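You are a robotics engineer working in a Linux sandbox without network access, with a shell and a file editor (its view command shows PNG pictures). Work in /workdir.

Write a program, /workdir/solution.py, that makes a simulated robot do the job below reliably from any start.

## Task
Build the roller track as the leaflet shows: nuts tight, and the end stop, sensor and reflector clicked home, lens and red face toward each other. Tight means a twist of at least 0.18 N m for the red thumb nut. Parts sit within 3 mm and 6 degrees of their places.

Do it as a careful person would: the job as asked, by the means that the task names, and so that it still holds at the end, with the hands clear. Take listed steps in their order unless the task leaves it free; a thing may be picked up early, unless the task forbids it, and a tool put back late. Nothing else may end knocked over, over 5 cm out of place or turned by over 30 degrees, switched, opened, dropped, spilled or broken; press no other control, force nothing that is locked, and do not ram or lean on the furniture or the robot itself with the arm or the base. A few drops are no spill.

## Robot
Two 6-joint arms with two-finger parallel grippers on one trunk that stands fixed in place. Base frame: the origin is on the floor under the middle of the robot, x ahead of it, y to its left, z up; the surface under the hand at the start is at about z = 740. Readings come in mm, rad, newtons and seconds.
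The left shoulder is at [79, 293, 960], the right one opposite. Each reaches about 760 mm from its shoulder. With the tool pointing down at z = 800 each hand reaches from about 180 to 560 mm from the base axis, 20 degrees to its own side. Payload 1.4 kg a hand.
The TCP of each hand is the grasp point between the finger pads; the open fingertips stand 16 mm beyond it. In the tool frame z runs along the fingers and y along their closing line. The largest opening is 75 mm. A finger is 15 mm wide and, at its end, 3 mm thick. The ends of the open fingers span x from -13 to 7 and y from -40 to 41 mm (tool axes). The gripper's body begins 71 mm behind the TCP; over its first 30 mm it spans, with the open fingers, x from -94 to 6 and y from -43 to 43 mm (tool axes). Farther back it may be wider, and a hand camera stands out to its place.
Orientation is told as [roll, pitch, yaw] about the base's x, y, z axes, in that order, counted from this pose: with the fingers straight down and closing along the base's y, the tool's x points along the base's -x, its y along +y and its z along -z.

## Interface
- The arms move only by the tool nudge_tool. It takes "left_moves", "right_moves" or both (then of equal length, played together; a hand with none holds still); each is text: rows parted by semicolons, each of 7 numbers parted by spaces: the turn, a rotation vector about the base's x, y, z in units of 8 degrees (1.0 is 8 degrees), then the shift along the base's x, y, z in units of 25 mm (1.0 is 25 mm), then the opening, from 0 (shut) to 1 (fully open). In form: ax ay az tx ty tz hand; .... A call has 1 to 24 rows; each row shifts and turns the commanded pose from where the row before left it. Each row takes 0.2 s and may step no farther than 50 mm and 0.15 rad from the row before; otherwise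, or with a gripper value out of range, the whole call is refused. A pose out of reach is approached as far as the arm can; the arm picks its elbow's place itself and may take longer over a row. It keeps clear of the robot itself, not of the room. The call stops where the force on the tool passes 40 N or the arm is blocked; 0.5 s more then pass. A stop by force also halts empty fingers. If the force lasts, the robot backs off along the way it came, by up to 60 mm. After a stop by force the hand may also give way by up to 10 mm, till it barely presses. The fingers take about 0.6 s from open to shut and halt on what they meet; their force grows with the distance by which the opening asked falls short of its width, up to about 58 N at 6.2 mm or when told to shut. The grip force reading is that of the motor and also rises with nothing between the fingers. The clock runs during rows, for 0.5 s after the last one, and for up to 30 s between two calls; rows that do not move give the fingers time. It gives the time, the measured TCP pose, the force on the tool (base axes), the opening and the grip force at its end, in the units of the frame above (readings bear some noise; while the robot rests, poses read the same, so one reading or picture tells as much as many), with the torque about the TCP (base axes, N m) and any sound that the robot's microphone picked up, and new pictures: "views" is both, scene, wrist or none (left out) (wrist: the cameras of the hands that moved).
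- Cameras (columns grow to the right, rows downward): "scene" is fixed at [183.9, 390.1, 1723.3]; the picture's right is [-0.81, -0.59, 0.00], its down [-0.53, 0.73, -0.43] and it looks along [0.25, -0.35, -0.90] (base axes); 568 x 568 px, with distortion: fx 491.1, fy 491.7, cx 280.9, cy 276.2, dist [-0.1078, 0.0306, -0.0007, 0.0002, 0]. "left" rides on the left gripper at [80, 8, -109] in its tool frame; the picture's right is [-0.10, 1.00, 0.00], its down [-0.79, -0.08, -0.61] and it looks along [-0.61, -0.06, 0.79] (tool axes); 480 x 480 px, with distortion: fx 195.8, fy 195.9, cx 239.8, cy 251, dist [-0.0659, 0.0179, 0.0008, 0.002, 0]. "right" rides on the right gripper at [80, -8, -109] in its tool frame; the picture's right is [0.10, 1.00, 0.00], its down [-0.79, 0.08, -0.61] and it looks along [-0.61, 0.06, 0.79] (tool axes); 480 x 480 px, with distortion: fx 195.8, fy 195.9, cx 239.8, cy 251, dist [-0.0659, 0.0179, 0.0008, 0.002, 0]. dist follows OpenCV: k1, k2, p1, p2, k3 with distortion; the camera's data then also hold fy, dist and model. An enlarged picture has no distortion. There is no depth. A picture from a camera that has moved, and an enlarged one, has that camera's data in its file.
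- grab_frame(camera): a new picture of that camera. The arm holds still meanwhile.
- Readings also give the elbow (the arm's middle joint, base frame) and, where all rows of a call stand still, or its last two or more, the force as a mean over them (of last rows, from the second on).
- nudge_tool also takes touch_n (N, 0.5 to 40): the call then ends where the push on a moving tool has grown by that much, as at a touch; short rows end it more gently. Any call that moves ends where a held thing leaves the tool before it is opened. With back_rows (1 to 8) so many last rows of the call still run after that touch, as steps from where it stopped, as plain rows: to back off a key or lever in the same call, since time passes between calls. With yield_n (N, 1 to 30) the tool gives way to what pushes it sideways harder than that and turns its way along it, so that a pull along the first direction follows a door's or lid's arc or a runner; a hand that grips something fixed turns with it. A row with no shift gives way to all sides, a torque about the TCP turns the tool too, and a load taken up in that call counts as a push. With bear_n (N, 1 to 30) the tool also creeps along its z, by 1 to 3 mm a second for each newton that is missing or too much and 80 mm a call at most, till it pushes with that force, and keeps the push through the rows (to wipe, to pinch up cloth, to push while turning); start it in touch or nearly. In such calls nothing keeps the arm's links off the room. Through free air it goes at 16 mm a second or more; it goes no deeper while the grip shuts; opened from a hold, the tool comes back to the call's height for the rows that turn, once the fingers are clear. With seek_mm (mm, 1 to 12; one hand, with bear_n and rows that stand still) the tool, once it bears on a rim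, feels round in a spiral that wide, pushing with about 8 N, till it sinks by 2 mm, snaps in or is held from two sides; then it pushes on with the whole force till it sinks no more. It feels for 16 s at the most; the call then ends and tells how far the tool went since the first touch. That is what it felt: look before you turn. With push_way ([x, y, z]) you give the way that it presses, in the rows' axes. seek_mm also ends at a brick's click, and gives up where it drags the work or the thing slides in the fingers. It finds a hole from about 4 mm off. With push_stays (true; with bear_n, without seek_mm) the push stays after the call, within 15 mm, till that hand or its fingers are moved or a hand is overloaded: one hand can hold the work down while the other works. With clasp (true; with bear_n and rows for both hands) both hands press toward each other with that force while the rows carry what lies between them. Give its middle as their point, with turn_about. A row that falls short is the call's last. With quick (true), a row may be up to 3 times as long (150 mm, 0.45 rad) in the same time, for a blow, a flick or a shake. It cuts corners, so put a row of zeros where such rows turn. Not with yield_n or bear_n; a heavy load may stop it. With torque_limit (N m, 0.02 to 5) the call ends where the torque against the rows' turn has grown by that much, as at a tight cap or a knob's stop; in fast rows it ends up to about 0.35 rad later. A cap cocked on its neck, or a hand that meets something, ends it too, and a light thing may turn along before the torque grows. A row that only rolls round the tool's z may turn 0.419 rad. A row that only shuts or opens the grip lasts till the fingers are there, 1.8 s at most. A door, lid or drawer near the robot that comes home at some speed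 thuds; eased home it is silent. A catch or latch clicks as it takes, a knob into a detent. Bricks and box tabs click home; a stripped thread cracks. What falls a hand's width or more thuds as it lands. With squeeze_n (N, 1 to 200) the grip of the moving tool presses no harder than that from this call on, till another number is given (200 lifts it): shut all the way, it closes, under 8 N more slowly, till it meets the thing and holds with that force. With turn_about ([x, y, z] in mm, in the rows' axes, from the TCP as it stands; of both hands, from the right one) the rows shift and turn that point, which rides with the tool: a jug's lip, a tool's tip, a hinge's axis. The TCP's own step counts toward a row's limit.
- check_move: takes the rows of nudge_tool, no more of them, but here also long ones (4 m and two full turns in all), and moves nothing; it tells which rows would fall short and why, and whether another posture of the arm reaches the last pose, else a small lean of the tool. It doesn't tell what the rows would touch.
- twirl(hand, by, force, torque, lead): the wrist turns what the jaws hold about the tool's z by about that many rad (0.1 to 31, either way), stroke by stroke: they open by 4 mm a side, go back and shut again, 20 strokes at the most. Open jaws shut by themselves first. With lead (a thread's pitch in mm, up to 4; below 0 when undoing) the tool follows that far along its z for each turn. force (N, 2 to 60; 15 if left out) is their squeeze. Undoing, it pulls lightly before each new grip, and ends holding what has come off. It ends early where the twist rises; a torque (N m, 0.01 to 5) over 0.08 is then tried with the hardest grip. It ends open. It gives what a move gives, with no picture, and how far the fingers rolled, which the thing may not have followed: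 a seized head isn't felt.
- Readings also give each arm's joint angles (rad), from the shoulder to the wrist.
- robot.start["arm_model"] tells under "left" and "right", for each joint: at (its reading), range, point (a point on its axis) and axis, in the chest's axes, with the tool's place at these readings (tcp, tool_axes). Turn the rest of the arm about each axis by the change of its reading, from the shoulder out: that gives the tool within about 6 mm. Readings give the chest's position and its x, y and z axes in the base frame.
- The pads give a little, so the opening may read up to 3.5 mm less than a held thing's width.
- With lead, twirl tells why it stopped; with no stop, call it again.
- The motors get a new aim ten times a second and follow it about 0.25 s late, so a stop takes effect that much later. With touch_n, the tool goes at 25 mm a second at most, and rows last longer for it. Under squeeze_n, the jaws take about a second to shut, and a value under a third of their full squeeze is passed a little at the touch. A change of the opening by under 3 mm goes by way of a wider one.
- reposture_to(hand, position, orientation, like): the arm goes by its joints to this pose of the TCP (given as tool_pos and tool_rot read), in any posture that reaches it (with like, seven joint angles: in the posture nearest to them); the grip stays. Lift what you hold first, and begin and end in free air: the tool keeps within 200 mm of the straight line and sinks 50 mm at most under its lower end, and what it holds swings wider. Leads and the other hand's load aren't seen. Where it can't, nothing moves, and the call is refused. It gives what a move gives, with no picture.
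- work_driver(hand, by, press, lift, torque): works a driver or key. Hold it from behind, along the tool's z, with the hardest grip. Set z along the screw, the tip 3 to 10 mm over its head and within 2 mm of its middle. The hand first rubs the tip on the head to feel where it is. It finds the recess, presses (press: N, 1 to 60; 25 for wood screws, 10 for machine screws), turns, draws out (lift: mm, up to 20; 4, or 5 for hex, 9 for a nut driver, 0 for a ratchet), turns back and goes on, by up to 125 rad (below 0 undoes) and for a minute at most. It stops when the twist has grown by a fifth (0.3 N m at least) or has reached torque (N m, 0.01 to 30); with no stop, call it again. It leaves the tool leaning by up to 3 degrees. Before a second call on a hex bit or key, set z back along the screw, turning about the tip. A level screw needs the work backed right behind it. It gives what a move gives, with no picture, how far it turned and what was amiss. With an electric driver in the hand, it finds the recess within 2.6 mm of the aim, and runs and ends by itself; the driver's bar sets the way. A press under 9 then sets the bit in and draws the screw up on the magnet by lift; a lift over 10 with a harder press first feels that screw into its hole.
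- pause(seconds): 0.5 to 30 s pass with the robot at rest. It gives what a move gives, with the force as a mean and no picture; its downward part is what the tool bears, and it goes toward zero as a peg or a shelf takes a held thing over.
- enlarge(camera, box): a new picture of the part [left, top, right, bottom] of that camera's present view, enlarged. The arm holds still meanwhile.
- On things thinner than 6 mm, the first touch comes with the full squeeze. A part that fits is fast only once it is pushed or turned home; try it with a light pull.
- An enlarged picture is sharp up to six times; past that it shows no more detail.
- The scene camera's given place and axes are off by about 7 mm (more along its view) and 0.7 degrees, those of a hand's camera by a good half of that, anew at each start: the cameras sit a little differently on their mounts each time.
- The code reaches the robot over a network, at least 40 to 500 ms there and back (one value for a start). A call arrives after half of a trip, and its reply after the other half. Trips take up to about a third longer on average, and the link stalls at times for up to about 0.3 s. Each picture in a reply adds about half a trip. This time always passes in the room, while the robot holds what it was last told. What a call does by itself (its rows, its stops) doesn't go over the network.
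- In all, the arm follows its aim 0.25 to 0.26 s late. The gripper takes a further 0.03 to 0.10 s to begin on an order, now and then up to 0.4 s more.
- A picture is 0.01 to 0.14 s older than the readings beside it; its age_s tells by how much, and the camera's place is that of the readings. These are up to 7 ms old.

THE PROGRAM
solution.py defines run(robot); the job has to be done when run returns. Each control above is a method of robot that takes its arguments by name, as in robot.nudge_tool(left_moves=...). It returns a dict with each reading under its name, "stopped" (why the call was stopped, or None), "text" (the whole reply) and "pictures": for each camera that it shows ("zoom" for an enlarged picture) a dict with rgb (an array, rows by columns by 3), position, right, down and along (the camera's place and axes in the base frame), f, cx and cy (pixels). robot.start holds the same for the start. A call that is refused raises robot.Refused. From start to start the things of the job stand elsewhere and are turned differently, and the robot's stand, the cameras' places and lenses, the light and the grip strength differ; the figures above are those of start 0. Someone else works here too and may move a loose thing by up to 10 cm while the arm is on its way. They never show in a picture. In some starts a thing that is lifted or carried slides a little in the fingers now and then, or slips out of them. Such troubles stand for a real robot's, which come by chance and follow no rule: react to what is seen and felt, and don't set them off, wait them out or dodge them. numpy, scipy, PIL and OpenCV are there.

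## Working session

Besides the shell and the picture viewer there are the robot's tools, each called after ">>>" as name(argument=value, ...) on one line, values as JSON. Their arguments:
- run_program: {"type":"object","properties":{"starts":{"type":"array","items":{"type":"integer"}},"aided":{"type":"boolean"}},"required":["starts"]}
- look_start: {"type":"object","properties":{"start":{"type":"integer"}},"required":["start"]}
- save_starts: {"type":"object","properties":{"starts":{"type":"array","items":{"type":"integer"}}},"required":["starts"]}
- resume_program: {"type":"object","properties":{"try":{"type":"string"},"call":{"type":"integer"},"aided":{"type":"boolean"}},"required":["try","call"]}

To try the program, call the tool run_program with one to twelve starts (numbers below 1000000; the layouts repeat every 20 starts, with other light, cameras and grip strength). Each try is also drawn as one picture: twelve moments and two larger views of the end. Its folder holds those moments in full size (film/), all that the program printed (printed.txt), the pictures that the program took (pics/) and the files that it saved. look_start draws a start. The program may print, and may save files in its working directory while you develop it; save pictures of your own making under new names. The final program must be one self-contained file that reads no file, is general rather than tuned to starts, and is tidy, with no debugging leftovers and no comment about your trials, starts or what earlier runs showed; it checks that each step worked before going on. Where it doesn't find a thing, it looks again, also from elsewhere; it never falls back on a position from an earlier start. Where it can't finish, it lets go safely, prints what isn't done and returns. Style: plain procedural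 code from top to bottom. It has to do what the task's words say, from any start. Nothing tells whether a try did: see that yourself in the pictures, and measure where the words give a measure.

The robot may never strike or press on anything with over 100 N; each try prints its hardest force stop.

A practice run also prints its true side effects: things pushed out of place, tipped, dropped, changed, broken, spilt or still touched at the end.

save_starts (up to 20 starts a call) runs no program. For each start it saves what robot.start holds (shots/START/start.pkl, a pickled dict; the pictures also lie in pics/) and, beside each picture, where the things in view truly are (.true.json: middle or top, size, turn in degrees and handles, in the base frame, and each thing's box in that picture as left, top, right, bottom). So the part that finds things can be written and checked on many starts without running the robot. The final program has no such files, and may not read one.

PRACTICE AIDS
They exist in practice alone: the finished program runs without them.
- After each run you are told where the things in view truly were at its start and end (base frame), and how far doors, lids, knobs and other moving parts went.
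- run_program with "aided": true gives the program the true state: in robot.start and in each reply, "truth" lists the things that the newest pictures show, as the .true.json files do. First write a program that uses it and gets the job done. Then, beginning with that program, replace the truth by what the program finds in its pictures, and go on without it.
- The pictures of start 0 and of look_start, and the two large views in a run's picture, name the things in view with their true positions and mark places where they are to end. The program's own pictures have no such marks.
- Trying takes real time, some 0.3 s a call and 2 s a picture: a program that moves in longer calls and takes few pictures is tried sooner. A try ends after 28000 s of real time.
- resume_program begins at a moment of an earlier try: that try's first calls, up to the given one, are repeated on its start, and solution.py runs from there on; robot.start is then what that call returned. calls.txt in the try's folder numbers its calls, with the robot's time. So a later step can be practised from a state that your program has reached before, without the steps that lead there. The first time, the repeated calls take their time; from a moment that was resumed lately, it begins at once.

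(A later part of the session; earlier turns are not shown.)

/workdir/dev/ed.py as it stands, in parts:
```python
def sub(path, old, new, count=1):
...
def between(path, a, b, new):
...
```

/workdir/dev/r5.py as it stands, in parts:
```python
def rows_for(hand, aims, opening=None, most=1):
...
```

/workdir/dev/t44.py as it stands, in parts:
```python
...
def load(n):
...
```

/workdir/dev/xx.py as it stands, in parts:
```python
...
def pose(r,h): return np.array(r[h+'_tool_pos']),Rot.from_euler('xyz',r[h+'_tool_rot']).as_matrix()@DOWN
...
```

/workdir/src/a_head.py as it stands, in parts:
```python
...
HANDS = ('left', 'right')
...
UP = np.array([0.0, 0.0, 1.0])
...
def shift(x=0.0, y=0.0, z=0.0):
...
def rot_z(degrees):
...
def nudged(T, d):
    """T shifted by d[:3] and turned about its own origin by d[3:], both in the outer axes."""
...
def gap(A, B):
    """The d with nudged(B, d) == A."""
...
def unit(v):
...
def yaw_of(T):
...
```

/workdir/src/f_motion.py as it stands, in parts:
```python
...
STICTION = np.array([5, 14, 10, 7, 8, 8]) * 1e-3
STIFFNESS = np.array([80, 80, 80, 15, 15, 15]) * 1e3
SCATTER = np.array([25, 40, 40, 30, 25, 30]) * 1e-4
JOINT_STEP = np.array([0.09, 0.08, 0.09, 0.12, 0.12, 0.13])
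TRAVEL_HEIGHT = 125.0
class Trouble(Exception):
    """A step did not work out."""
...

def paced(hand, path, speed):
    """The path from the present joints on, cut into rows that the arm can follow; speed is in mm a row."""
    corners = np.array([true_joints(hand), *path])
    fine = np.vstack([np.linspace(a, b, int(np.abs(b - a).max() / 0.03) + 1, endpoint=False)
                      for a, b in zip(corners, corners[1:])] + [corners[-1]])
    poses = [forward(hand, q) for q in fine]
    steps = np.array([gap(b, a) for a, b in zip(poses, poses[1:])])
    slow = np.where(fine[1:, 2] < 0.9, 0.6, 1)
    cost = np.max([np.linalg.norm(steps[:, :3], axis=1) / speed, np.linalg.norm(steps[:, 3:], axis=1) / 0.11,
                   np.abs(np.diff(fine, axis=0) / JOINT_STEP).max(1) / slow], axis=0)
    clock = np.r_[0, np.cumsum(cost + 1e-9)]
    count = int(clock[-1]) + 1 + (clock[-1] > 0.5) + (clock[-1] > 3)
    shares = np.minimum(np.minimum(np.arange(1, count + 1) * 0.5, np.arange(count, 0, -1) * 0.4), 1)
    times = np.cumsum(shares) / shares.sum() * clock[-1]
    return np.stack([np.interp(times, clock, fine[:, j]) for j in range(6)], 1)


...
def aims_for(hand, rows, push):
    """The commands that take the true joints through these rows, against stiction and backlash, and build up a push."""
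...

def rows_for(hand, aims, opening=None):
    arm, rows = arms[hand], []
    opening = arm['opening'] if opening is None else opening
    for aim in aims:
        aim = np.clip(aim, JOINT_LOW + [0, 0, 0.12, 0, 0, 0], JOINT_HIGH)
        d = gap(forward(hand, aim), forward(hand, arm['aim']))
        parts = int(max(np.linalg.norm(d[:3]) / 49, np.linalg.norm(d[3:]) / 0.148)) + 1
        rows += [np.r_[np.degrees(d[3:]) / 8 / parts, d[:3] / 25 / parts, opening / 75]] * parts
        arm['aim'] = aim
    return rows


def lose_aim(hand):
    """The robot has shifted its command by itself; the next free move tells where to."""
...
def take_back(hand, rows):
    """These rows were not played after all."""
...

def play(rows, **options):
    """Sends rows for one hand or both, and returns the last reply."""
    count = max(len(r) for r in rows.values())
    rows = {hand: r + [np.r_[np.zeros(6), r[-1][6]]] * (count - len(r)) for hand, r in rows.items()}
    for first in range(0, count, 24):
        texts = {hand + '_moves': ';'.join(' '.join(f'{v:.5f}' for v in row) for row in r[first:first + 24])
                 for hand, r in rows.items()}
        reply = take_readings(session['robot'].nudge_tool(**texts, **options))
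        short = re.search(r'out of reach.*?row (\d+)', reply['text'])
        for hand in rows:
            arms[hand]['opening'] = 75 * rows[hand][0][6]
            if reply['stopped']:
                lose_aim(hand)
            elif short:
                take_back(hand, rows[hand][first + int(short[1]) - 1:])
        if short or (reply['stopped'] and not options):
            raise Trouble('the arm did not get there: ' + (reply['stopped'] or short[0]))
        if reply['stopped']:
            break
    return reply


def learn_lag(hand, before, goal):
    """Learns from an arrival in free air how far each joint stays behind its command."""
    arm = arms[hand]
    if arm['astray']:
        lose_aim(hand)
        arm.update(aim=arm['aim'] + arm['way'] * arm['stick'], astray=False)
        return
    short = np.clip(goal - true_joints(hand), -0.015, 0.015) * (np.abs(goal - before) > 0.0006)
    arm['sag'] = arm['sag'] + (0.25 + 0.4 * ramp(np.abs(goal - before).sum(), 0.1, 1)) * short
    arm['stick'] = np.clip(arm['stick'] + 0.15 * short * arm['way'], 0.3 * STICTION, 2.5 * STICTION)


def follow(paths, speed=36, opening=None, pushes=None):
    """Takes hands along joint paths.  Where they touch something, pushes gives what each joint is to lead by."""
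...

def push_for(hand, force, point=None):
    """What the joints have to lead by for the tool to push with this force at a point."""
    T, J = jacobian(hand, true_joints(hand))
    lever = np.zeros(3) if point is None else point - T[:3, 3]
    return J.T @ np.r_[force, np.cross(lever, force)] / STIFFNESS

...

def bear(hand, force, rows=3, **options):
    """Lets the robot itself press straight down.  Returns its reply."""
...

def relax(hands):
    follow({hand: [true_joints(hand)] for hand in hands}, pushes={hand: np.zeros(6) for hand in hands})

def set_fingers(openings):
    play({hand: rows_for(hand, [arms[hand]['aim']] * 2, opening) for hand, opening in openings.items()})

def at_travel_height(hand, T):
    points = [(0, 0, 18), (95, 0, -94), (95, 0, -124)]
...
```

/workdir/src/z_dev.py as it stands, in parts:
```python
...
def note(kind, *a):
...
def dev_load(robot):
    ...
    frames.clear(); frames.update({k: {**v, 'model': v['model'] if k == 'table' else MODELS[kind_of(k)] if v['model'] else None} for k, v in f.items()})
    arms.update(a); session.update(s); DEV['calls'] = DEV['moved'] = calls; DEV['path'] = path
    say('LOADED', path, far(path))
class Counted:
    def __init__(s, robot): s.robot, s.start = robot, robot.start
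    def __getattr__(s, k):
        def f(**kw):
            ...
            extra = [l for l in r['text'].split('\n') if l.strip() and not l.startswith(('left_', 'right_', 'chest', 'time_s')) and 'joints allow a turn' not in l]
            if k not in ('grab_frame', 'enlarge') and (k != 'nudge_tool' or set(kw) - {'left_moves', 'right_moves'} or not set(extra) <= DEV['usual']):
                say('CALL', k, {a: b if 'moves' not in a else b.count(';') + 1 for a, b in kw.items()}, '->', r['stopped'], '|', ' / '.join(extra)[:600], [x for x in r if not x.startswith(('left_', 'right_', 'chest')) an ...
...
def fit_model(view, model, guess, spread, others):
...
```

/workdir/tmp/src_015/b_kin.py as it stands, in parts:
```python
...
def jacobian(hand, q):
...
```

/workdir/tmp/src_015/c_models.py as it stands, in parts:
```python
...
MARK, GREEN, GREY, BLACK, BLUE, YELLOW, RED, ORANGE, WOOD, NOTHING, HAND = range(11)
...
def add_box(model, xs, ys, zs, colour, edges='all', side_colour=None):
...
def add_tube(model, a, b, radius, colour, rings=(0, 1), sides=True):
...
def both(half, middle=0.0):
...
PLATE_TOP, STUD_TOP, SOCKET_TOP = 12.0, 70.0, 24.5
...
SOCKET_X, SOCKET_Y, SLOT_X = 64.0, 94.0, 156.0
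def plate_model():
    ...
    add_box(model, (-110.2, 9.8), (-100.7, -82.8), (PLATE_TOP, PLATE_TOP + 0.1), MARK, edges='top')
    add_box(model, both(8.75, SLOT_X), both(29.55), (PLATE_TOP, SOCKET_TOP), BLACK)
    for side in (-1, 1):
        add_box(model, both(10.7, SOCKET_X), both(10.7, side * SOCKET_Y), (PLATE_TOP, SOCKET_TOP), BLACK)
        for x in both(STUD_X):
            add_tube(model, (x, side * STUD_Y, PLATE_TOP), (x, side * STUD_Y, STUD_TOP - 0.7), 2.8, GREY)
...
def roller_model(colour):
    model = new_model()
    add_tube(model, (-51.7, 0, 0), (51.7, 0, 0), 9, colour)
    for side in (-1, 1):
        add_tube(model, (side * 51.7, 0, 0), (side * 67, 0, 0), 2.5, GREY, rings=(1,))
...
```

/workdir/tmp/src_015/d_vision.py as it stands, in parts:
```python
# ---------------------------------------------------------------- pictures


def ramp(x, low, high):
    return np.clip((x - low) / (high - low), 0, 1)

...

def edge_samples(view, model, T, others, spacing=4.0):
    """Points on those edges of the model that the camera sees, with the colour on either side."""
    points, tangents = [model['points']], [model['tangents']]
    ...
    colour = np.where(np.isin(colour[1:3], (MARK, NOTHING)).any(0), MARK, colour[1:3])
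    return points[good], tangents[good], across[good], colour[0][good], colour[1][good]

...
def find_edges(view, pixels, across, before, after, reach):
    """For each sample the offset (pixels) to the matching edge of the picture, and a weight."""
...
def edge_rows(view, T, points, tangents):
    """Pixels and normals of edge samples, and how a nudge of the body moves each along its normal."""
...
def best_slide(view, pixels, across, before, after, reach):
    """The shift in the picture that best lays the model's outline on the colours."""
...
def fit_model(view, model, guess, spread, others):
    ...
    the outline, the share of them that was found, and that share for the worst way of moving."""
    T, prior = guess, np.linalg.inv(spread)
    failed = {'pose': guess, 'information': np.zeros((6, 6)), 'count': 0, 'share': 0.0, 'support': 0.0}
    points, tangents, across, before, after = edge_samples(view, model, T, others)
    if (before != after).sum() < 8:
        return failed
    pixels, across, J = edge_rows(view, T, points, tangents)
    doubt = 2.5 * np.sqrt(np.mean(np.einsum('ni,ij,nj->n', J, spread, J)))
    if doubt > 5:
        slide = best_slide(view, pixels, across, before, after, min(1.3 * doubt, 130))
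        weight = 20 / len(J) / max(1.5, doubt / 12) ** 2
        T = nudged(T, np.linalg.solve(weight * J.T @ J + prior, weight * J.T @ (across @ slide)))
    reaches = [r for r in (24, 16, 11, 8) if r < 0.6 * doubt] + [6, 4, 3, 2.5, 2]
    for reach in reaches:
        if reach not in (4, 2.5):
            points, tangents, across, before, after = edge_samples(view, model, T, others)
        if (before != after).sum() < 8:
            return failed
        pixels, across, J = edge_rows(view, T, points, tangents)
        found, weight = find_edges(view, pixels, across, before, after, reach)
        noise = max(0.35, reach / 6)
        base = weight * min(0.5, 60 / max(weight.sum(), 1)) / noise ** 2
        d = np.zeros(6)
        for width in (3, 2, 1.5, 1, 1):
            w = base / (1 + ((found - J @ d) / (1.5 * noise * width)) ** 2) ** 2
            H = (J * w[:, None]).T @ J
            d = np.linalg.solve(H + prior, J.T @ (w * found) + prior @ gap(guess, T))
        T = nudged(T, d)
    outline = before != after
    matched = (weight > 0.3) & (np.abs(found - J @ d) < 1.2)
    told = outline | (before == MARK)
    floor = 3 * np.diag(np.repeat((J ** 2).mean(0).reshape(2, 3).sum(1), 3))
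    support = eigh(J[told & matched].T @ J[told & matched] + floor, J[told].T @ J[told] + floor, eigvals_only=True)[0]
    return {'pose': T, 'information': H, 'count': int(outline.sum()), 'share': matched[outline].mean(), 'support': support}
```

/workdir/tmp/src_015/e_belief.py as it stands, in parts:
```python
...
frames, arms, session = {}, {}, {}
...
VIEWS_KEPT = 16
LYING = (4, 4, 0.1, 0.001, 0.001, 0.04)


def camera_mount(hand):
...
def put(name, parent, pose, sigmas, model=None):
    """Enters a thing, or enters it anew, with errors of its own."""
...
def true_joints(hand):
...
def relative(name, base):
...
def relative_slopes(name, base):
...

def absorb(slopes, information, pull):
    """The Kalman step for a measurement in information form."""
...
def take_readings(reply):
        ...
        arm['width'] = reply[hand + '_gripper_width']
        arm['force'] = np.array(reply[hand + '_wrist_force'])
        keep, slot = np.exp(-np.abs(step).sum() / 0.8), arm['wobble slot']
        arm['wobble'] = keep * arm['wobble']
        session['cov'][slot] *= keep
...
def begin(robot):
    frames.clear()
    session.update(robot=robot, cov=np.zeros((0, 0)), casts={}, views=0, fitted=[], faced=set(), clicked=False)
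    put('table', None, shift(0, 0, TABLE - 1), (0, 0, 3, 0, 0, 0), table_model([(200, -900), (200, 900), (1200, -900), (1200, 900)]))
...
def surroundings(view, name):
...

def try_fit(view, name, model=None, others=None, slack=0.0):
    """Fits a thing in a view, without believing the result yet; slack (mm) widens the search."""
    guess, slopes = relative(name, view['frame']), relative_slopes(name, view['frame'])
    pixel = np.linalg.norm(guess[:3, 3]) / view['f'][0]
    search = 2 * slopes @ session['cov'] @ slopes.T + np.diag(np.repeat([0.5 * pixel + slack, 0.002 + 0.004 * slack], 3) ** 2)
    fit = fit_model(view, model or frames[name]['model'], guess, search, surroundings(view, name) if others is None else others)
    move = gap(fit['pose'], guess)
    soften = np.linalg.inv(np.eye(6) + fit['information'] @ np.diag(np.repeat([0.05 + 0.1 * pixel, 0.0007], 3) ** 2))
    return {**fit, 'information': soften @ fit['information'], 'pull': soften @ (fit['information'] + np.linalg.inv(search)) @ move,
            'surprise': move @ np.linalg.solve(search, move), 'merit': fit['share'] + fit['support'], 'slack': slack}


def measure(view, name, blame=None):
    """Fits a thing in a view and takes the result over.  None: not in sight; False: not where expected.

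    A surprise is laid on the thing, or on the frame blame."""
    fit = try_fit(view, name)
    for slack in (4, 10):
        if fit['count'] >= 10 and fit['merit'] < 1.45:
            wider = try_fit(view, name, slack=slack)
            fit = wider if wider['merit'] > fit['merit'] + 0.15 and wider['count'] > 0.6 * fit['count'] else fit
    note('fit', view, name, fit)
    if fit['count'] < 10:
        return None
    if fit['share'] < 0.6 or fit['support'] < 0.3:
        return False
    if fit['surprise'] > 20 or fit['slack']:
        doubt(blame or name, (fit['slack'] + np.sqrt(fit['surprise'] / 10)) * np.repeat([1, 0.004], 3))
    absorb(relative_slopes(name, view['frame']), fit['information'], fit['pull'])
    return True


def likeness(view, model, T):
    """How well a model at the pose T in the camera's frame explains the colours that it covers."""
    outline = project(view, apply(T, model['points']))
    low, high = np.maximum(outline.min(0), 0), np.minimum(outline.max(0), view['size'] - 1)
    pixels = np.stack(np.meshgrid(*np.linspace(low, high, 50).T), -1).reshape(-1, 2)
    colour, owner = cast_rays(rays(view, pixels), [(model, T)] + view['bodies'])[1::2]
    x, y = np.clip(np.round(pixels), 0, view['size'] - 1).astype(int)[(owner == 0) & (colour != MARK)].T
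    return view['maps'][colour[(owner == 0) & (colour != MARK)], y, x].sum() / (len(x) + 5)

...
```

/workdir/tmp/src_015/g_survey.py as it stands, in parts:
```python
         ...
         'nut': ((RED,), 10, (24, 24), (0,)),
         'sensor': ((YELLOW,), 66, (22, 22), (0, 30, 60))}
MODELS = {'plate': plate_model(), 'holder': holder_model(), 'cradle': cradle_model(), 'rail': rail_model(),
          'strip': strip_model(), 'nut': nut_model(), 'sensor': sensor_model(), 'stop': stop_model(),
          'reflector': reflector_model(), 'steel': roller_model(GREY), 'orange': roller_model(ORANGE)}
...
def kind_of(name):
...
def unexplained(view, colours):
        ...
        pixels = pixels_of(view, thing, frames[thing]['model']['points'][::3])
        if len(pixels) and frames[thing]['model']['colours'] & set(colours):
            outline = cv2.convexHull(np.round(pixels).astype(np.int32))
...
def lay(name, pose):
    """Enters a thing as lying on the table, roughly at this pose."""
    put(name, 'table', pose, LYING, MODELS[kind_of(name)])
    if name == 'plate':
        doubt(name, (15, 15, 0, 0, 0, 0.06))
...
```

View /workdir/tmp/m.png

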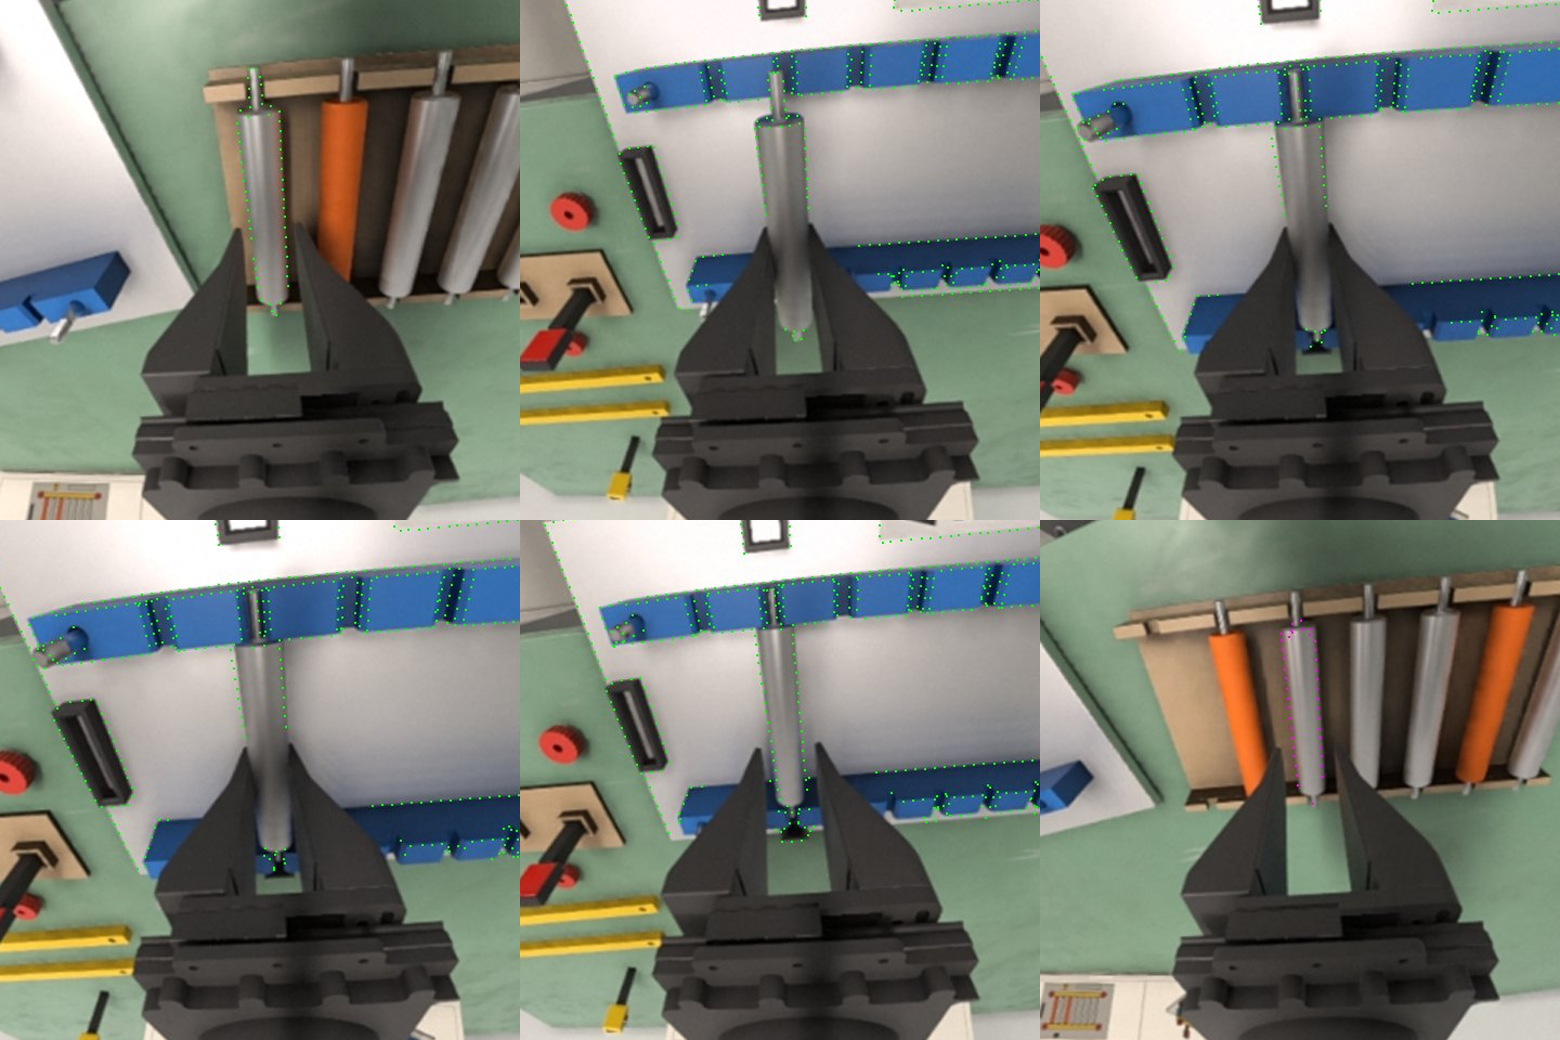

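```bash
cd /workdir && cat dev/ed.py; cat dev/t45.py | head -40; sed -n 1,200p dev/pl.py | head -30; python - <<'EOF'
import pickle,glob,collections
for f in sorted(glob.glob('/workdir/runs/*/fits.pkl')):
    try:
        d=pickle.load(open(f,'rb'))
        print(f[14:25], dict(collections.Counter(x[3] if isinstance(x[3],str) else '?' for x in d)))
    except Exception as e: print(f,e)
EOF
```

```text
def sub(path, old, new, count=1):
    path='/workdir/src/'+path+'.py' if '/' not in path else path
    s=open(path).read(); assert s.count(old)>=1, (path, old); assert count!=1 or s.count(old)==1, ('many',path,old); open(path,'w').write(s.replace(old,new))
def between(path, a, b, new):
    path='/workdir/src/'+path+'.py' if '/' not in path else path
    s=open(path).read(); i=s.index(a); j=s.index(b,i+1) if b else len(s); open(path,'w').write(s[:i]+new+s[j:])
exec(open('/workdir/dev/t44.py').read().split("if __name__")[0])
for n in (7,11,18,3,4,10,6):
    load(n)
    for t in truth(n):
        c=np.array(t['centre']); r=reach_to(c)
        if r>690 and t['name'] in('notched rail','guide strip','red thumb nut') or 'sensor' in t['name'] and r>690:
            me=min(things(),key=lambda k:np.linalg.norm(where(k)[:2,3]-c[:2])); print(n,t['name'],c,t.get('turn'),'r %.0f'%r,'mine',where(me)[:2,3].round(),'%.0f'%reach_to(where(me)[:3,3]))
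load(7)
for p in (55,58,60,61,62,64,66):
    g=make_grip((0,0,32),0,p,13,25.8)
    for r in range(700,780):
        T=shift(60+r,300,740)@g['pose']; q=joints_for('left',T)
        if q[2]<.45 and 'a' not in g: g['a']=r
        if q[2]<.30: break
    print(p,g['a'],r,'cam',apply(T,gripper_model(28)['points'])[:,2].min()-740)
exec(open('/workdir/dev/rp.py').read())
def picmap(run):
    calls=[(int(l.split()[0]),l.split()[3]) for l in open(run+'/calls.txt') if len(l.split())>3]
    c=[n for n,k in calls if k in('grab_frame','enlarge')]
    p=[os.path.basename(f)[:-4] for f in sorted(glob.glob(run+'/pics/*.png'),key=lambda f:int(os.path.basename(f).split('_')[0])) if not os.path.basename(f).startswith('000')]
    return dict(zip(c[-len(p):],p))
def loadpic(run,fn):
    p=json.load(open(f'{run}/pics/{fn}.json')); p['rgb']=cv2.imread(f'{run}/pics/{fn}.png')[...,::-1].copy(); return p
def cam_of(hand,p):
    T=told(p)@inverse(camera_mount(hand)); q=joints_for(hand,T)
    return forward(hand,q+arms[hand]['offsets'])@frames[hand+' camera']['pose'],forward(hand,q+arms[hand]['offsets'])
016_start2/ {'rail': 2}
017_start2/ {'sensor': 20, 'plate': 33}
018_start2/ {}
019_start3/ {'nut': 11, 'plate': 40, 'rail': 47, 'strip': 50}
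020_start5/ {'stop': 15, 'plate': 5, 'rail': 10}
021_start3/ {'nut': 7, 'plate': 4, 'rail': 15, 'strip': 6}
022_start3/ {'nut': 22, 'plate': 13, 'rail': 30, 'strip': 9}
023_start3/ {'nut': 19, 'plate': 23, 'rail': 38, 'strip': 14}
024_start3/ {'plate': 5, 'rail': 6, 'strip': 3, 'nut': 3}
025_start3/ {'plate': 15, 'rail': 27, 'strip': 14, 'nut': 13}
026_start3/ {'plate': 3, 'rail': 6, 'strip': 3, 'nut': 3}
027_start3/ {'plate': 1, 'rail': 2, 'strip': 1, 'nut': 1}
028_start3/ {'plate': 19, 'rail': 27, 'strip': 7, 'nut': 7}
```

```bash
cd /workdir && cat > dev/t50.py <<'EOF'
import pickle,glob
exec(open('/workdir/src/a_head.py').read()); exec(open('/workdir/src/b_kin.py').read())
np.set_printoptions(precision=3,suppress=True,linewidth=200)
X=[];Y=[]
for run in ('017','019','020','021','022','023','025'):
    d=glob.glob(f'/workdir/runs/{run}_*')[0]
    rec={r[0]:r[3] for r in pickle.load(open(d+'/rec.pkl','rb'))}
    for c,hand,before,goal,true,aim,read,way,push in pickle.load(open(d+'/arrive.pkl','rb')):
        r=rec[c]; T,J=jacobian(hand,read)
        tau=J.T@np.r_[r[hand+'_wrist_force'],1000*np.array(r[hand+'_wrist_torque'])]/1000
        X.append(aim-read);Y.append(-tau)
X=np.array(X);Y=np.array(Y);print(len(X))
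for j in range(6):
    ok=np.ones(len(X),bool)
    for _ in range(3):
        p=np.polyfit(X[ok,j],Y[ok,j],1); res=Y[:,j]-np.polyval(p,X[:,j]); ok=np.abs(res)<2.5*res[ok].std()
    print(j,p,'sd lead',X[:,j].std().round(4),'res',res[ok].std().round(3),'corr',np.corrcoef(X[ok,j],Y[ok,j])[0,1].round(2))
EOF
python dev/t50.py; python - <<'EOF'
from PIL import Image
a=Image.open('/workdir/runs/027_start3/film.png'); print(a.size)
w,h=a.size; a.crop((0,h-w//2,w,h)).resize((1300,650)).save('/workdir/tmp/m.png')
EOF
```

```text
278
0 [31.789 -0.09 ] sd lead 0.014 res 0.284 corr 0.8
1 [12.283  0.702] sd lead 0.0335 res 0.911 corr 0.41
2 [ 8.556 -0.074] sd lead 0.0704 res 1.25 corr 0.46
3 [4.301 0.406] sd lead 0.0757 res 0.878 corr 0.35
4 [10.117 -0.005] sd lead 0.023 res 0.135 corr 0.85
5 [0.093 0.003] sd lead 0.0104 res 0.108 corr 0.01
(1280, 1000)
```

View /workdir/tmp/m.png

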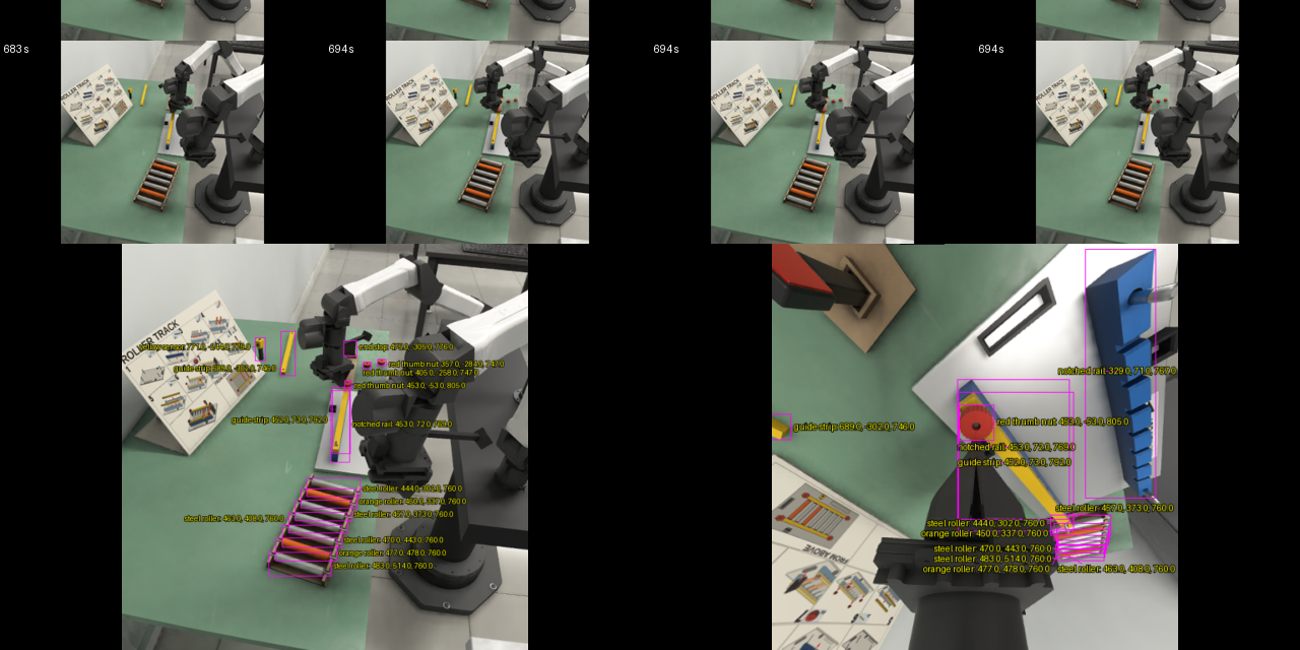

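```bash
cd /workdir && sed -i "s/('017','019'/('019'/" dev/t50.py && python dev/t50.py && python - <<'EOF'
exec(open('/workdir/dev/ed.py').read())
# ---- models
sub('c_models', """    add_tube(model, (-51.7, 0, 0), (51.7, 0, 0), 9, colour)
""", """    add_tube(model, (-51.7, 0, 0), (51.7, 0, 0), 9, colour, sides=colour != GREY)    # steel mirrors what is beside it
""")
sub('c_models', """    add_box(model, both(8.75, SLOT_X), both(29.55), (PLATE_TOP, SOCKET_TOP), BLACK)
    for side in (-1, 1):
        add_box(model, both(10.7, SOCKET_X), both(10.7, side * SOCKET_Y), (PLATE_TOP, SOCKET_TOP), BLACK)
""", """    add_box(model, both(8.75, SLOT_X), both(29.55), (PLATE_TOP, SOCKET_TOP), BLACK)
    for side in (-1, 1):
        add_box(model, both(10.7, SOCKET_X), both(10.7, side * SOCKET_Y), (PLATE_TOP, SOCKET_TOP), BLACK)
""")
# ---- vision
sub('d_vision', '''def edge_samples(view, model, T, others, spacing=4.0):
    """Points on those edges of the model that the camera sees, with the colour on either side."""''',
'''def edge_samples(view, model, T, others, spacing):
    """Points on those edges of the model that the camera sees, with the colour on either side and the side that is outside."""''')
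sub('d_vision', "    return points[good], tangents[good], across[good], colour[0][good], colour[1][good]",
"    outside = (owner[1] == 0).astype(float) - (owner[2] == 0)\n    return points[good], tangents[good], colour[0][good], colour[1][good], outside[good]")
between('d_vision', "    T, prior = guess, np.linalg.inv(spread)", None, '''    T, prior = guess, np.linalg.inv(spread)
    spacing = np.clip(len(model['points']) * view['f'][0] / np.linalg.norm(T[:3, 3]) / 150, 2.5, 4)
    failed = {'pose': guess, 'information': np.zeros((6, 6)), 'count': 0, 'share': 0.0, 'support': 0.0}
    points, tangents, before, after, outside = edge_samples(view, model, T, others, spacing)
    if (before != after).sum() < 8:
        return failed
    pixels, across, J = edge_rows(view, T, points, tangents)
    doubt = 2.5 * np.sqrt(np.mean(np.einsum('ni,ij,nj->n', J, spread, J)))
    if doubt > 5:
        slide = best_slide(view, pixels, across, before, after, min(1.3 * doubt, 130))
        weight = 20 / len(J) / max(1.5, doubt / 12) ** 2
        T = nudged(T, np.linalg.solve(weight * J.T @ J + prior, weight * J.T @ (across @ slide)))
    for reach in [r for r in (24, 16, 11, 8) if r < 0.6 * doubt] + [6] * (doubt > 3) + [4, 3, 2.5, 2]:
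        if reach not in (4, 2.5):
            points, tangents, before, after, outside = edge_samples(view, model, T, others, spacing)
        if (before != after).sum() < 8:
            return failed
        pixels, across, J = edge_rows(view, T, points, tangents)
        found, weight = find_edges(view, pixels, across, before, after, reach)
        noise = max(0.35, reach / 6)
        base = weight * min(spacing / 8, 60 / max(weight.sum(), 1)) / noise ** 2
        miss = found
        for width in (3, 2, 1.5, 1, 1):
            w = base / (1 + (miss / (1.5 * noise * width)) ** 2) ** 2
            swell = w * outside / (w @ outside ** 2 + 1 / SWELL ** 2)
            weighed = J * w[:, None] - np.outer(swell, (w * outside) @ J)
            H = weighed.T @ J
            d = np.linalg.solve(H + prior, weighed.T @ found + prior @ gap(guess, T))
            miss = found - J @ d - outside * (swell @ (found - J @ d))
        T = nudged(T, d)
    outline = before != after
    matched = (weight > 0.3) & (np.abs(miss) < 1.2)
    told = outline | (before == MARK)
    floor = 3 * np.diag(np.repeat((J ** 2).mean(0).reshape(2, 3).sum(1), 3))
    support = eigh(J[told & matched].T @ J[told & matched] + floor, J[told].T @ J[told] + floor, eigvals_only=True)[0]
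    return {'pose': T, 'information': H, 'count': int(outline.sum()), 'share': matched[outline].mean(), 'support': support}


''')
sub('d_vision', "# ---------------------------------------------------------------- pictures\n\n", "# ---------------------------------------------------------------- pictures\n\nSWELL = 0.3    # by so many pixels blur may make a thing look fatter or thinner\n\n")
# ---- belief
between('e_belief', "def try_fit(", "def likeness", '''def try_fit(view, name, model=None, others=None, slack=0.0):
    """Fits a thing in a view, without believing the result yet; slack (mm) widens the search."""
    guess, slopes = relative(name, view['frame']), relative_slopes(name, view['frame'])
    pixel = np.linalg.norm(guess[:3, 3]) / view['f'][0]
    search = 2 * slopes @ session['cov'] @ slopes.T + np.diag(np.repeat([0.5 * pixel, 0.002], 3) ** 2)
    if slack:
        loose = slopes[:, frames[name]['slot']] * slack * play_of(name)
        search += loose @ loose.T
    fit = fit_model(view, model or frames[name]['model'], guess, search, surroundings(view, name) if others is None else others)
    move = gap(fit['pose'], guess)
    soften = np.linalg.inv(np.eye(6) + fit['information'] @ np.diag(np.repeat([0.05 + 0.1 * pixel, 0.0007], 3) ** 2))
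    return {**fit, 'information': soften @ fit['information'], 'pull': soften @ (fit['information'] + np.linalg.inv(search)) @ move,
            'surprise': move @ np.linalg.solve(search, move), 'merit': fit['share'] + fit['support'], 'slack': slack}


def play_of(name):
    """The ways in which a thing may have shifted, for each mm."""
    return SLIDING if frames[name]['parent'] in HANDS else np.repeat([1, 0.004], 3)


def measure(view, name, blame=None, slacks=(4, 10)):
    """Fits a thing in a view and takes the result over.  None: not in sight; False: not where expected.

    A surprise is laid on the thing, or on the frame blame."""
    fit = try_fit(view, name)
    for slack in slacks:
        if fit['count'] >= 10 and fit['merit'] < 1.45:
            wider = try_fit(view, name, slack=slack)
            fit = wider if wider['merit'] > fit['merit'] + 0.2 and wider['count'] > 0.6 * fit['count'] else fit
    note('fit', view, name, fit)
    if fit['count'] < 10:
        return None
    if fit['share'] < 0.6 or fit['support'] < 0.3:
        return False
    if fit['surprise'] > 20 or fit['slack']:
        doubt(blame or name, (fit['slack'] + np.sqrt(fit['surprise'] / 10)) * play_of(name))
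    absorb(relative_slopes(name, view['frame']), fit['information'], fit['pull'])
    return True


''')
sub('e_belief', "LYING = (4, 4, 0.1, 0.001, 0.001, 0.04)\n", "LYING = (4, 4, 0.1, 0.001, 0.001, 0.04)\nSLIDING = np.array([0.7, 0.03, 1, 0.0005, 0.02, 0.0005])\n")
sub('e_belief', '''def absorb(slopes''', '''def confine(name, pose, free):
    """Sets a frame to this pose, but for those of its six freedoms that are marked free."""
    slot = frames[name]['slot']
    frames[name]['pose'] = nudged(pose, gap(frames[name]['pose'], pose) * free)
    session['cov'][slot] *= np.array(free)[:, None]
    session['cov'][:, slot] *= free


def absorb(slopes''')
EOF
cat src/[a-z]_*.py > tmp/all.py; cat dev/t23.py | head -30
```

```text
215
0 [21.656 -0.095] sd lead 0.0059 res 0.249 corr 0.45
1 [15.817  0.567] sd lead 0.0198 res 0.672 corr 0.41
2 [ 8.583 -0.226] sd lead 0.0249 res 1.016 corr 0.2
3 [3.899 0.189] sd lead 0.0152 res 0.725 corr 0.08
4 [ 0.944 -0.005] sd lead 0.0077 res 0.114 corr 0.05
5 [ 0.491 -0.002] sd lead 0.0071 res 0.129 corr 0.01
exec(open('/workdir/dev/rp.py').read())
NAMES={'rail':'notched rail','strip':'guide strip','nut':'red thumb nut','steel':'steel roller','orange':'orange roller','stop':'end stop'}
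def follow(*a,**k): take_readings(session['robot'].nudge_tool())
for n in map(int,sys.argv[1:]):
    t=time.time(); begin(Replay(recdir(n))); find_everything(); A=[];B=[];N=[]
    for name in things():
        k=kind_of(name)
        if k in NAMES:
            c=np.array([x['centre'][:2] for x in truth(n) if x['name']==NAMES[k]]); p=where(name)[:2,3]
            j=np.linalg.norm(c-p,axis=1).argmin(); A.append(p);B.append(c[j]);N.append(name)
    A=np.array(A);B=np.array(B); a=A-A.mean(0);b=B-B.mean(0)
    ang=np.arctan2((a[:,0]*b[:,1]-a[:,1]*b[:,0]).sum(),(a*b).sum()); R=rot_z(np.degrees(ang))[:2,:2]
    res=np.linalg.norm(a@R.T-b,axis=1)
    c=frames['table']['model']['solids'][0]['corners'][1::2,:2]
    print(n,'res %.1f max %.1f'%(res.mean(),res.max()),N[res.argmax()],'tz %.1f'%where('table')[2,3],'holder %.0f'%yaw_of(where('holder')),'sensor z %.1f'%frames['sensor']['pose'][2,3],'table',np.round(c[np.argsort(c[:,0])[:2]]).ravel(),'%.0fs'%(time.time()-t),1000*arms['left']['backlash'],1000*arms['right']['backlash'])
    pickle.dump((frames,arms,{k:v for k,v in session.items() if k!='robot'}),open(f'/workdir/tmp/state{n}.pkl','wb'))
```

```bash
cd /workdir && python - <<'EOF'
exec(open('/workdir/dev/ed.py').read())
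sub('d_vision', "[6] * (doubt > 3) + [4, 3, 2.5, 2]", "[6, 4, 3, 2.5, 2]")
sub('e_belief', "        arm['force'] = np.array(reply[hand + '_wrist_force'])\n", "        arm['force'] = np.array(reply[hand + '_wrist_force'])\n        arm['twist'] = reply[hand + '_wrist_torque'][2]\n")
sub('e_belief', "faced=set(), clicked=False)", "faced=set(), clicked=False, turned={})")
# ---- motion
sub('f_motion', "np.array([80, 80, 80, 15, 15, 15]) * 1e3", "np.array([80, 80, 80, 10, 10, 10]) * 1e3")
sub('f_motion', "JOINT_STEP = np.array([0.09, 0.08, 0.09, 0.12, 0.12, 0.13])", "JOINT_STEP = np.array([0.09, 0.08, 0.09, 0.12, 0.12, 0.4])")
sub('f_motion', '''def paced(hand, path, speed):
    """The path from the present joints on, cut into rows that the arm can follow; speed is in mm a row."""''', '''def paced(hand, path, speed, rate):
    """The path from the present joints on, cut into rows that the arm can follow; speed and rate are in mm and rad a row."""''')
sub('f_motion', "axis=1) / 0.11,", "axis=1) / rate,")
sub('f_motion', "def rows_for(hand, aims, opening=None):", "def rows_for(hand, aims, opening=None, quick=False):")
sub('f_motion', "np.linalg.norm(d[3:]) / 0.148)) + 1", "np.linalg.norm(d[3:]) / (0.44 if quick else 0.148))) + 1")
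between('f_motion', "def play(", "def learn_lag", '''def play(rows, **options):
    """Sends rows for one hand or both."""
    count = max(len(r) for r in rows.values())
    rows = {hand: r + [np.r_[np.zeros(6), r[-1][6]]] * (count - len(r)) for hand, r in rows.items()}
    for first in range(0, count, 24):
        texts = {hand + '_moves': ';'.join(' '.join(f'{v:.5f}' for v in row) for row in r[first:first + 24])
                 for hand, r in rows.items()}
        try:
            reply = take_readings(session['robot'].nudge_tool(**texts, **options))
        except session['robot'].Refused as refusal:
            for hand in rows:
                take_back(hand, rows[hand][first:])
            raise Trouble(f'a move was refused: {refusal}') from None
        short = re.search(r'out of reach.*?row (\\d+)', reply['text'])
        for hand in rows:
            arms[hand]['opening'] = 75 * rows[hand][0][6]
            if reply['stopped']:
                lose_aim(hand)
            elif short:
                take_back(hand, rows[hand][first + int(short[1]) - 1:])
        if short or reply['stopped']:
            raise Trouble('the arm did not get there: ' + (reply['stopped'] or short[0]))


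''')
between('f_motion', "def follow(", "def push_for", '''def follow(paths, speed=36, opening=None, pushes=None, rate=0.11):
    """Takes hands along joint paths.  Where they touch something, pushes gives what each joint is to lead by."""
    rows, before, quick = {}, {}, rate > 0.14
    for hand, path in paths.items():
        before[hand] = true_joints(hand)
        aims = aims_for(hand, paced(hand, path, speed, rate), pushes[hand] if pushes else np.zeros(6))
        rows[hand] = rows_for(hand, aims + aims[-1:], opening, quick)
        arms[hand]['loaded'] = bool(pushes)
    play(rows, **({'quick': True} if quick else {}))
    for hand, path in paths.items():
        note('arrive', hand, before[hand], path[-1], pushes)
        if not pushes:
            learn_lag(hand, before[hand], path[-1])


''')
between('f_motion', "def bear(", "def relax", "")
between('f_motion', "def set_fingers(", "def at_travel_height", '''def set_fingers(openings, squeeze=200):
    limit = {'squeeze_n': squeeze} if squeeze != session['squeeze'] else {}
    session['squeeze'] = squeeze
    play({hand: rows_for(hand, [arms[hand]['aim']], opening) for hand, opening in openings.items()}, **limit)


def out_of(T, length):
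    """The tool pose T drawn upward in the plane of the pads."""
    return shift(*length * unit(UP - T[2, 1] * T[:3, 1])) @ T


''')
sub('e_belief', "turned={})", "turned={}, squeeze=200)")
sub('z_dev', "s.robot, s.start = robot, robot.start", "s.robot, s.start, s.Refused = robot, robot.start, robot.Refused")
sub('z_dev', "arms.update(a); session.update(s);", "arms.update(a); session.update({'turned': {}, 'squeeze': 200, **s});")
sub('z_dev', "set(kw) - {'left_moves', 'right_moves'}", "set(kw) - {'left_moves', 'right_moves', 'quick', 'squeeze_n'}")
# ---- survey
sub('g_survey', """         'sensor': ((YELLOW,), 66, (22, 22), (0, 30, 60))}""", """         'steel': ((GREY,), 9, (104, 16), (0,)),
         'orange': ((ORANGE,), 9, (104, 18), (0,)),
         'stop': ((BLACK,), 50, (50, 10), (0,)),
         'reflector': ((BLACK, RED), 66, (23, 12), (0, 180)),
         'sensor': ((YELLOW,), 66, (22, 22), (0, 30, 60))}
ROLLERS = ('steel', 'orange')""")
sub('g_survey', "        if len(pixels) and frames[thing]['model']['colours'] & set(colours):", "        sought = frames[thing]['parent'] in ('cradle', 'holder') and not frames[frames[thing]['parent']]['model']\n        if len(pixels) and frames[thing]['model']['colours'] & set(colours) and not sought:")
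sub('g_survey', """    put(name, 'table', pose, LYING, MODELS[kind_of(name)])
""", """    put(name, 'table', shift(*pose[:2, 3], 9 * (kind_of(name) in ROLLERS)) @ rot_z(yaw_of(pose)), LYING, MODELS[kind_of(name)])
""")
EOF
grep -n "lay(" src/*.py; grep -n "Refused" dev/rp.py; sed -n 1,60p dev/t44.py
```

```text
src/f_motion.py:115:def play(rows, **options):
src/f_motion.py:159:    play(rows, **({'quick': True} if quick else {}))
src/f_motion.py:206:    play({hand: rows_for(hand, [arms[hand]['aim']], opening) for hand, opening in openings.items()}, **limit)
src/g_survey.py:116:def lay(name, pose):
src/g_survey.py:143:            lay(name, pose @ rot_z(turn))
src/g_survey.py:147:            lay(name, pose @ rot_z(turns[np.argmax(scores)]))
src/i_handle.py:135:    lay(name, inverse(where('table')) @ pose)
src/i_handle.py:180:    lay(name, shift(*moved * way) @ frames[name]['pose'])
src/j_bring.py:108:        lay('plate', inverse(where('table')) @ shift(*moved[:2]) @ now)
src/j_bring.py:115:    lay('plate', frames['plate']['pose'])
src/k_steps.py:135:            lay(name, shift(*where(name)[:2, 3]) @ rot_z(yaw_of(where(name))))
src/z_dev.py:7:def dev_overlay(view, name, fit):
src/z_dev.py:26:            say('  fit', name, 'ov%d' % dev_overlay(view, name, fit), 'share %.2f sup %.2f n %d surprise %.1f slack %d' % (fit['share'], fit['support'], fit['count'], fit['surprise'], fit['slack']))
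# offline dry run of the whole plan on the surveyed layouts
exec(open('/workdir/dev/rp.py').read())
def load(n):
    f,a,s=pickle.load(open(f'/workdir/tmp/state{n}.pkl','rb')); frames.clear(); frames.update(f); arms.update(a); session.update(s)
    session.update(fitted=[],faced=set(),clicked=False)
    for arm in arms.values(): arm['weight']=0
    for k in things(): frames[k]['model']=MODELS[kind_of(k)]
def setpose(name,T): frames[name].update(parent='table',pose=inverse(where('table'))@T)
MSG=[]
def desc(hand,grip,T,how='held'):
    G=T@grip[how]; return f"{hand[0]}{grip['pitch']}{'t' if grip['width']==25.8 else ''}/{strain(hand,G):.1f}"
def take_up(hand,name,grip): MSG.append(f"{name}:"+desc(hand,grip,where(name),'taken')+('' if grip['taken'] is grip['held'] else 'LEAN%.0f'%np.degrees(np.linalg.norm(gap(grip['taken'],grip['held'])[3:])))); arms[hand].update(holds=name,grip=grip)
def set_down(hand,pose):
    name=arms[hand]['holds']; arms[hand]['holds']=None; MSG.append('park(%.0f,%.0f,%.0f)%s;'%(*pose[:2,3],pose[2,3]-where('table')[2,3],desc(hand,arms[hand]['grip'],pose))); setpose(name,pose)
def drag(hand,name,tool,way,length):
    MSG.append('%s:drag%d@%.0f/%.1f;'%(name,length,np.degrees(np.arccos(-tool[2,2])),strain(hand,tool))); setpose(name,shift(*length*way)@where(name))
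def draw_plate(goal): setpose('plate',goal)
if __name__=='__main__':
  for n in map(int,sys.argv[1:]):
    load(n); t=time.time(); MSG.clear()
    try: bring_plate()
    except Trouble as e: MSG.append('!!!'+str(e)); setpose('plate',plate_goal())
    print('L',n,'plate',where('plate')[:2,3].round(),*MSG); worst=0
    for kind,places in leaflet():
        MSG.clear(); name=next_part(kind,places[0])
        try:
            hand=fetch(name,places,ENTRIES[kind][1]+10); grip=arms[hand]['grip']; arms[hand]['holds']=None
            place=min(places,key=lambda p:strain(hand,where('plate')@p@grip['held'])); MSG.append('-> '+desc(hand,grip,where('plate')@place))
            if not holdable(name,where('plate')@place,grip,'held'): MSG.append('!!!COLLIDES')
        except Trouble as e: MSG.append('!!!'+str(e)); place=places[0]
        frames[name].update(parent='plate',pose=place); session['fitted'].append(name)
        m=' '.join(MSG)
        if len(MSG)>2 or '!' in m or '/2.' in m or '/3.' in m or len(sys.argv)==2: print('    ',m)
    print('     %.0f s'%(time.time()-t),flush=True)
```

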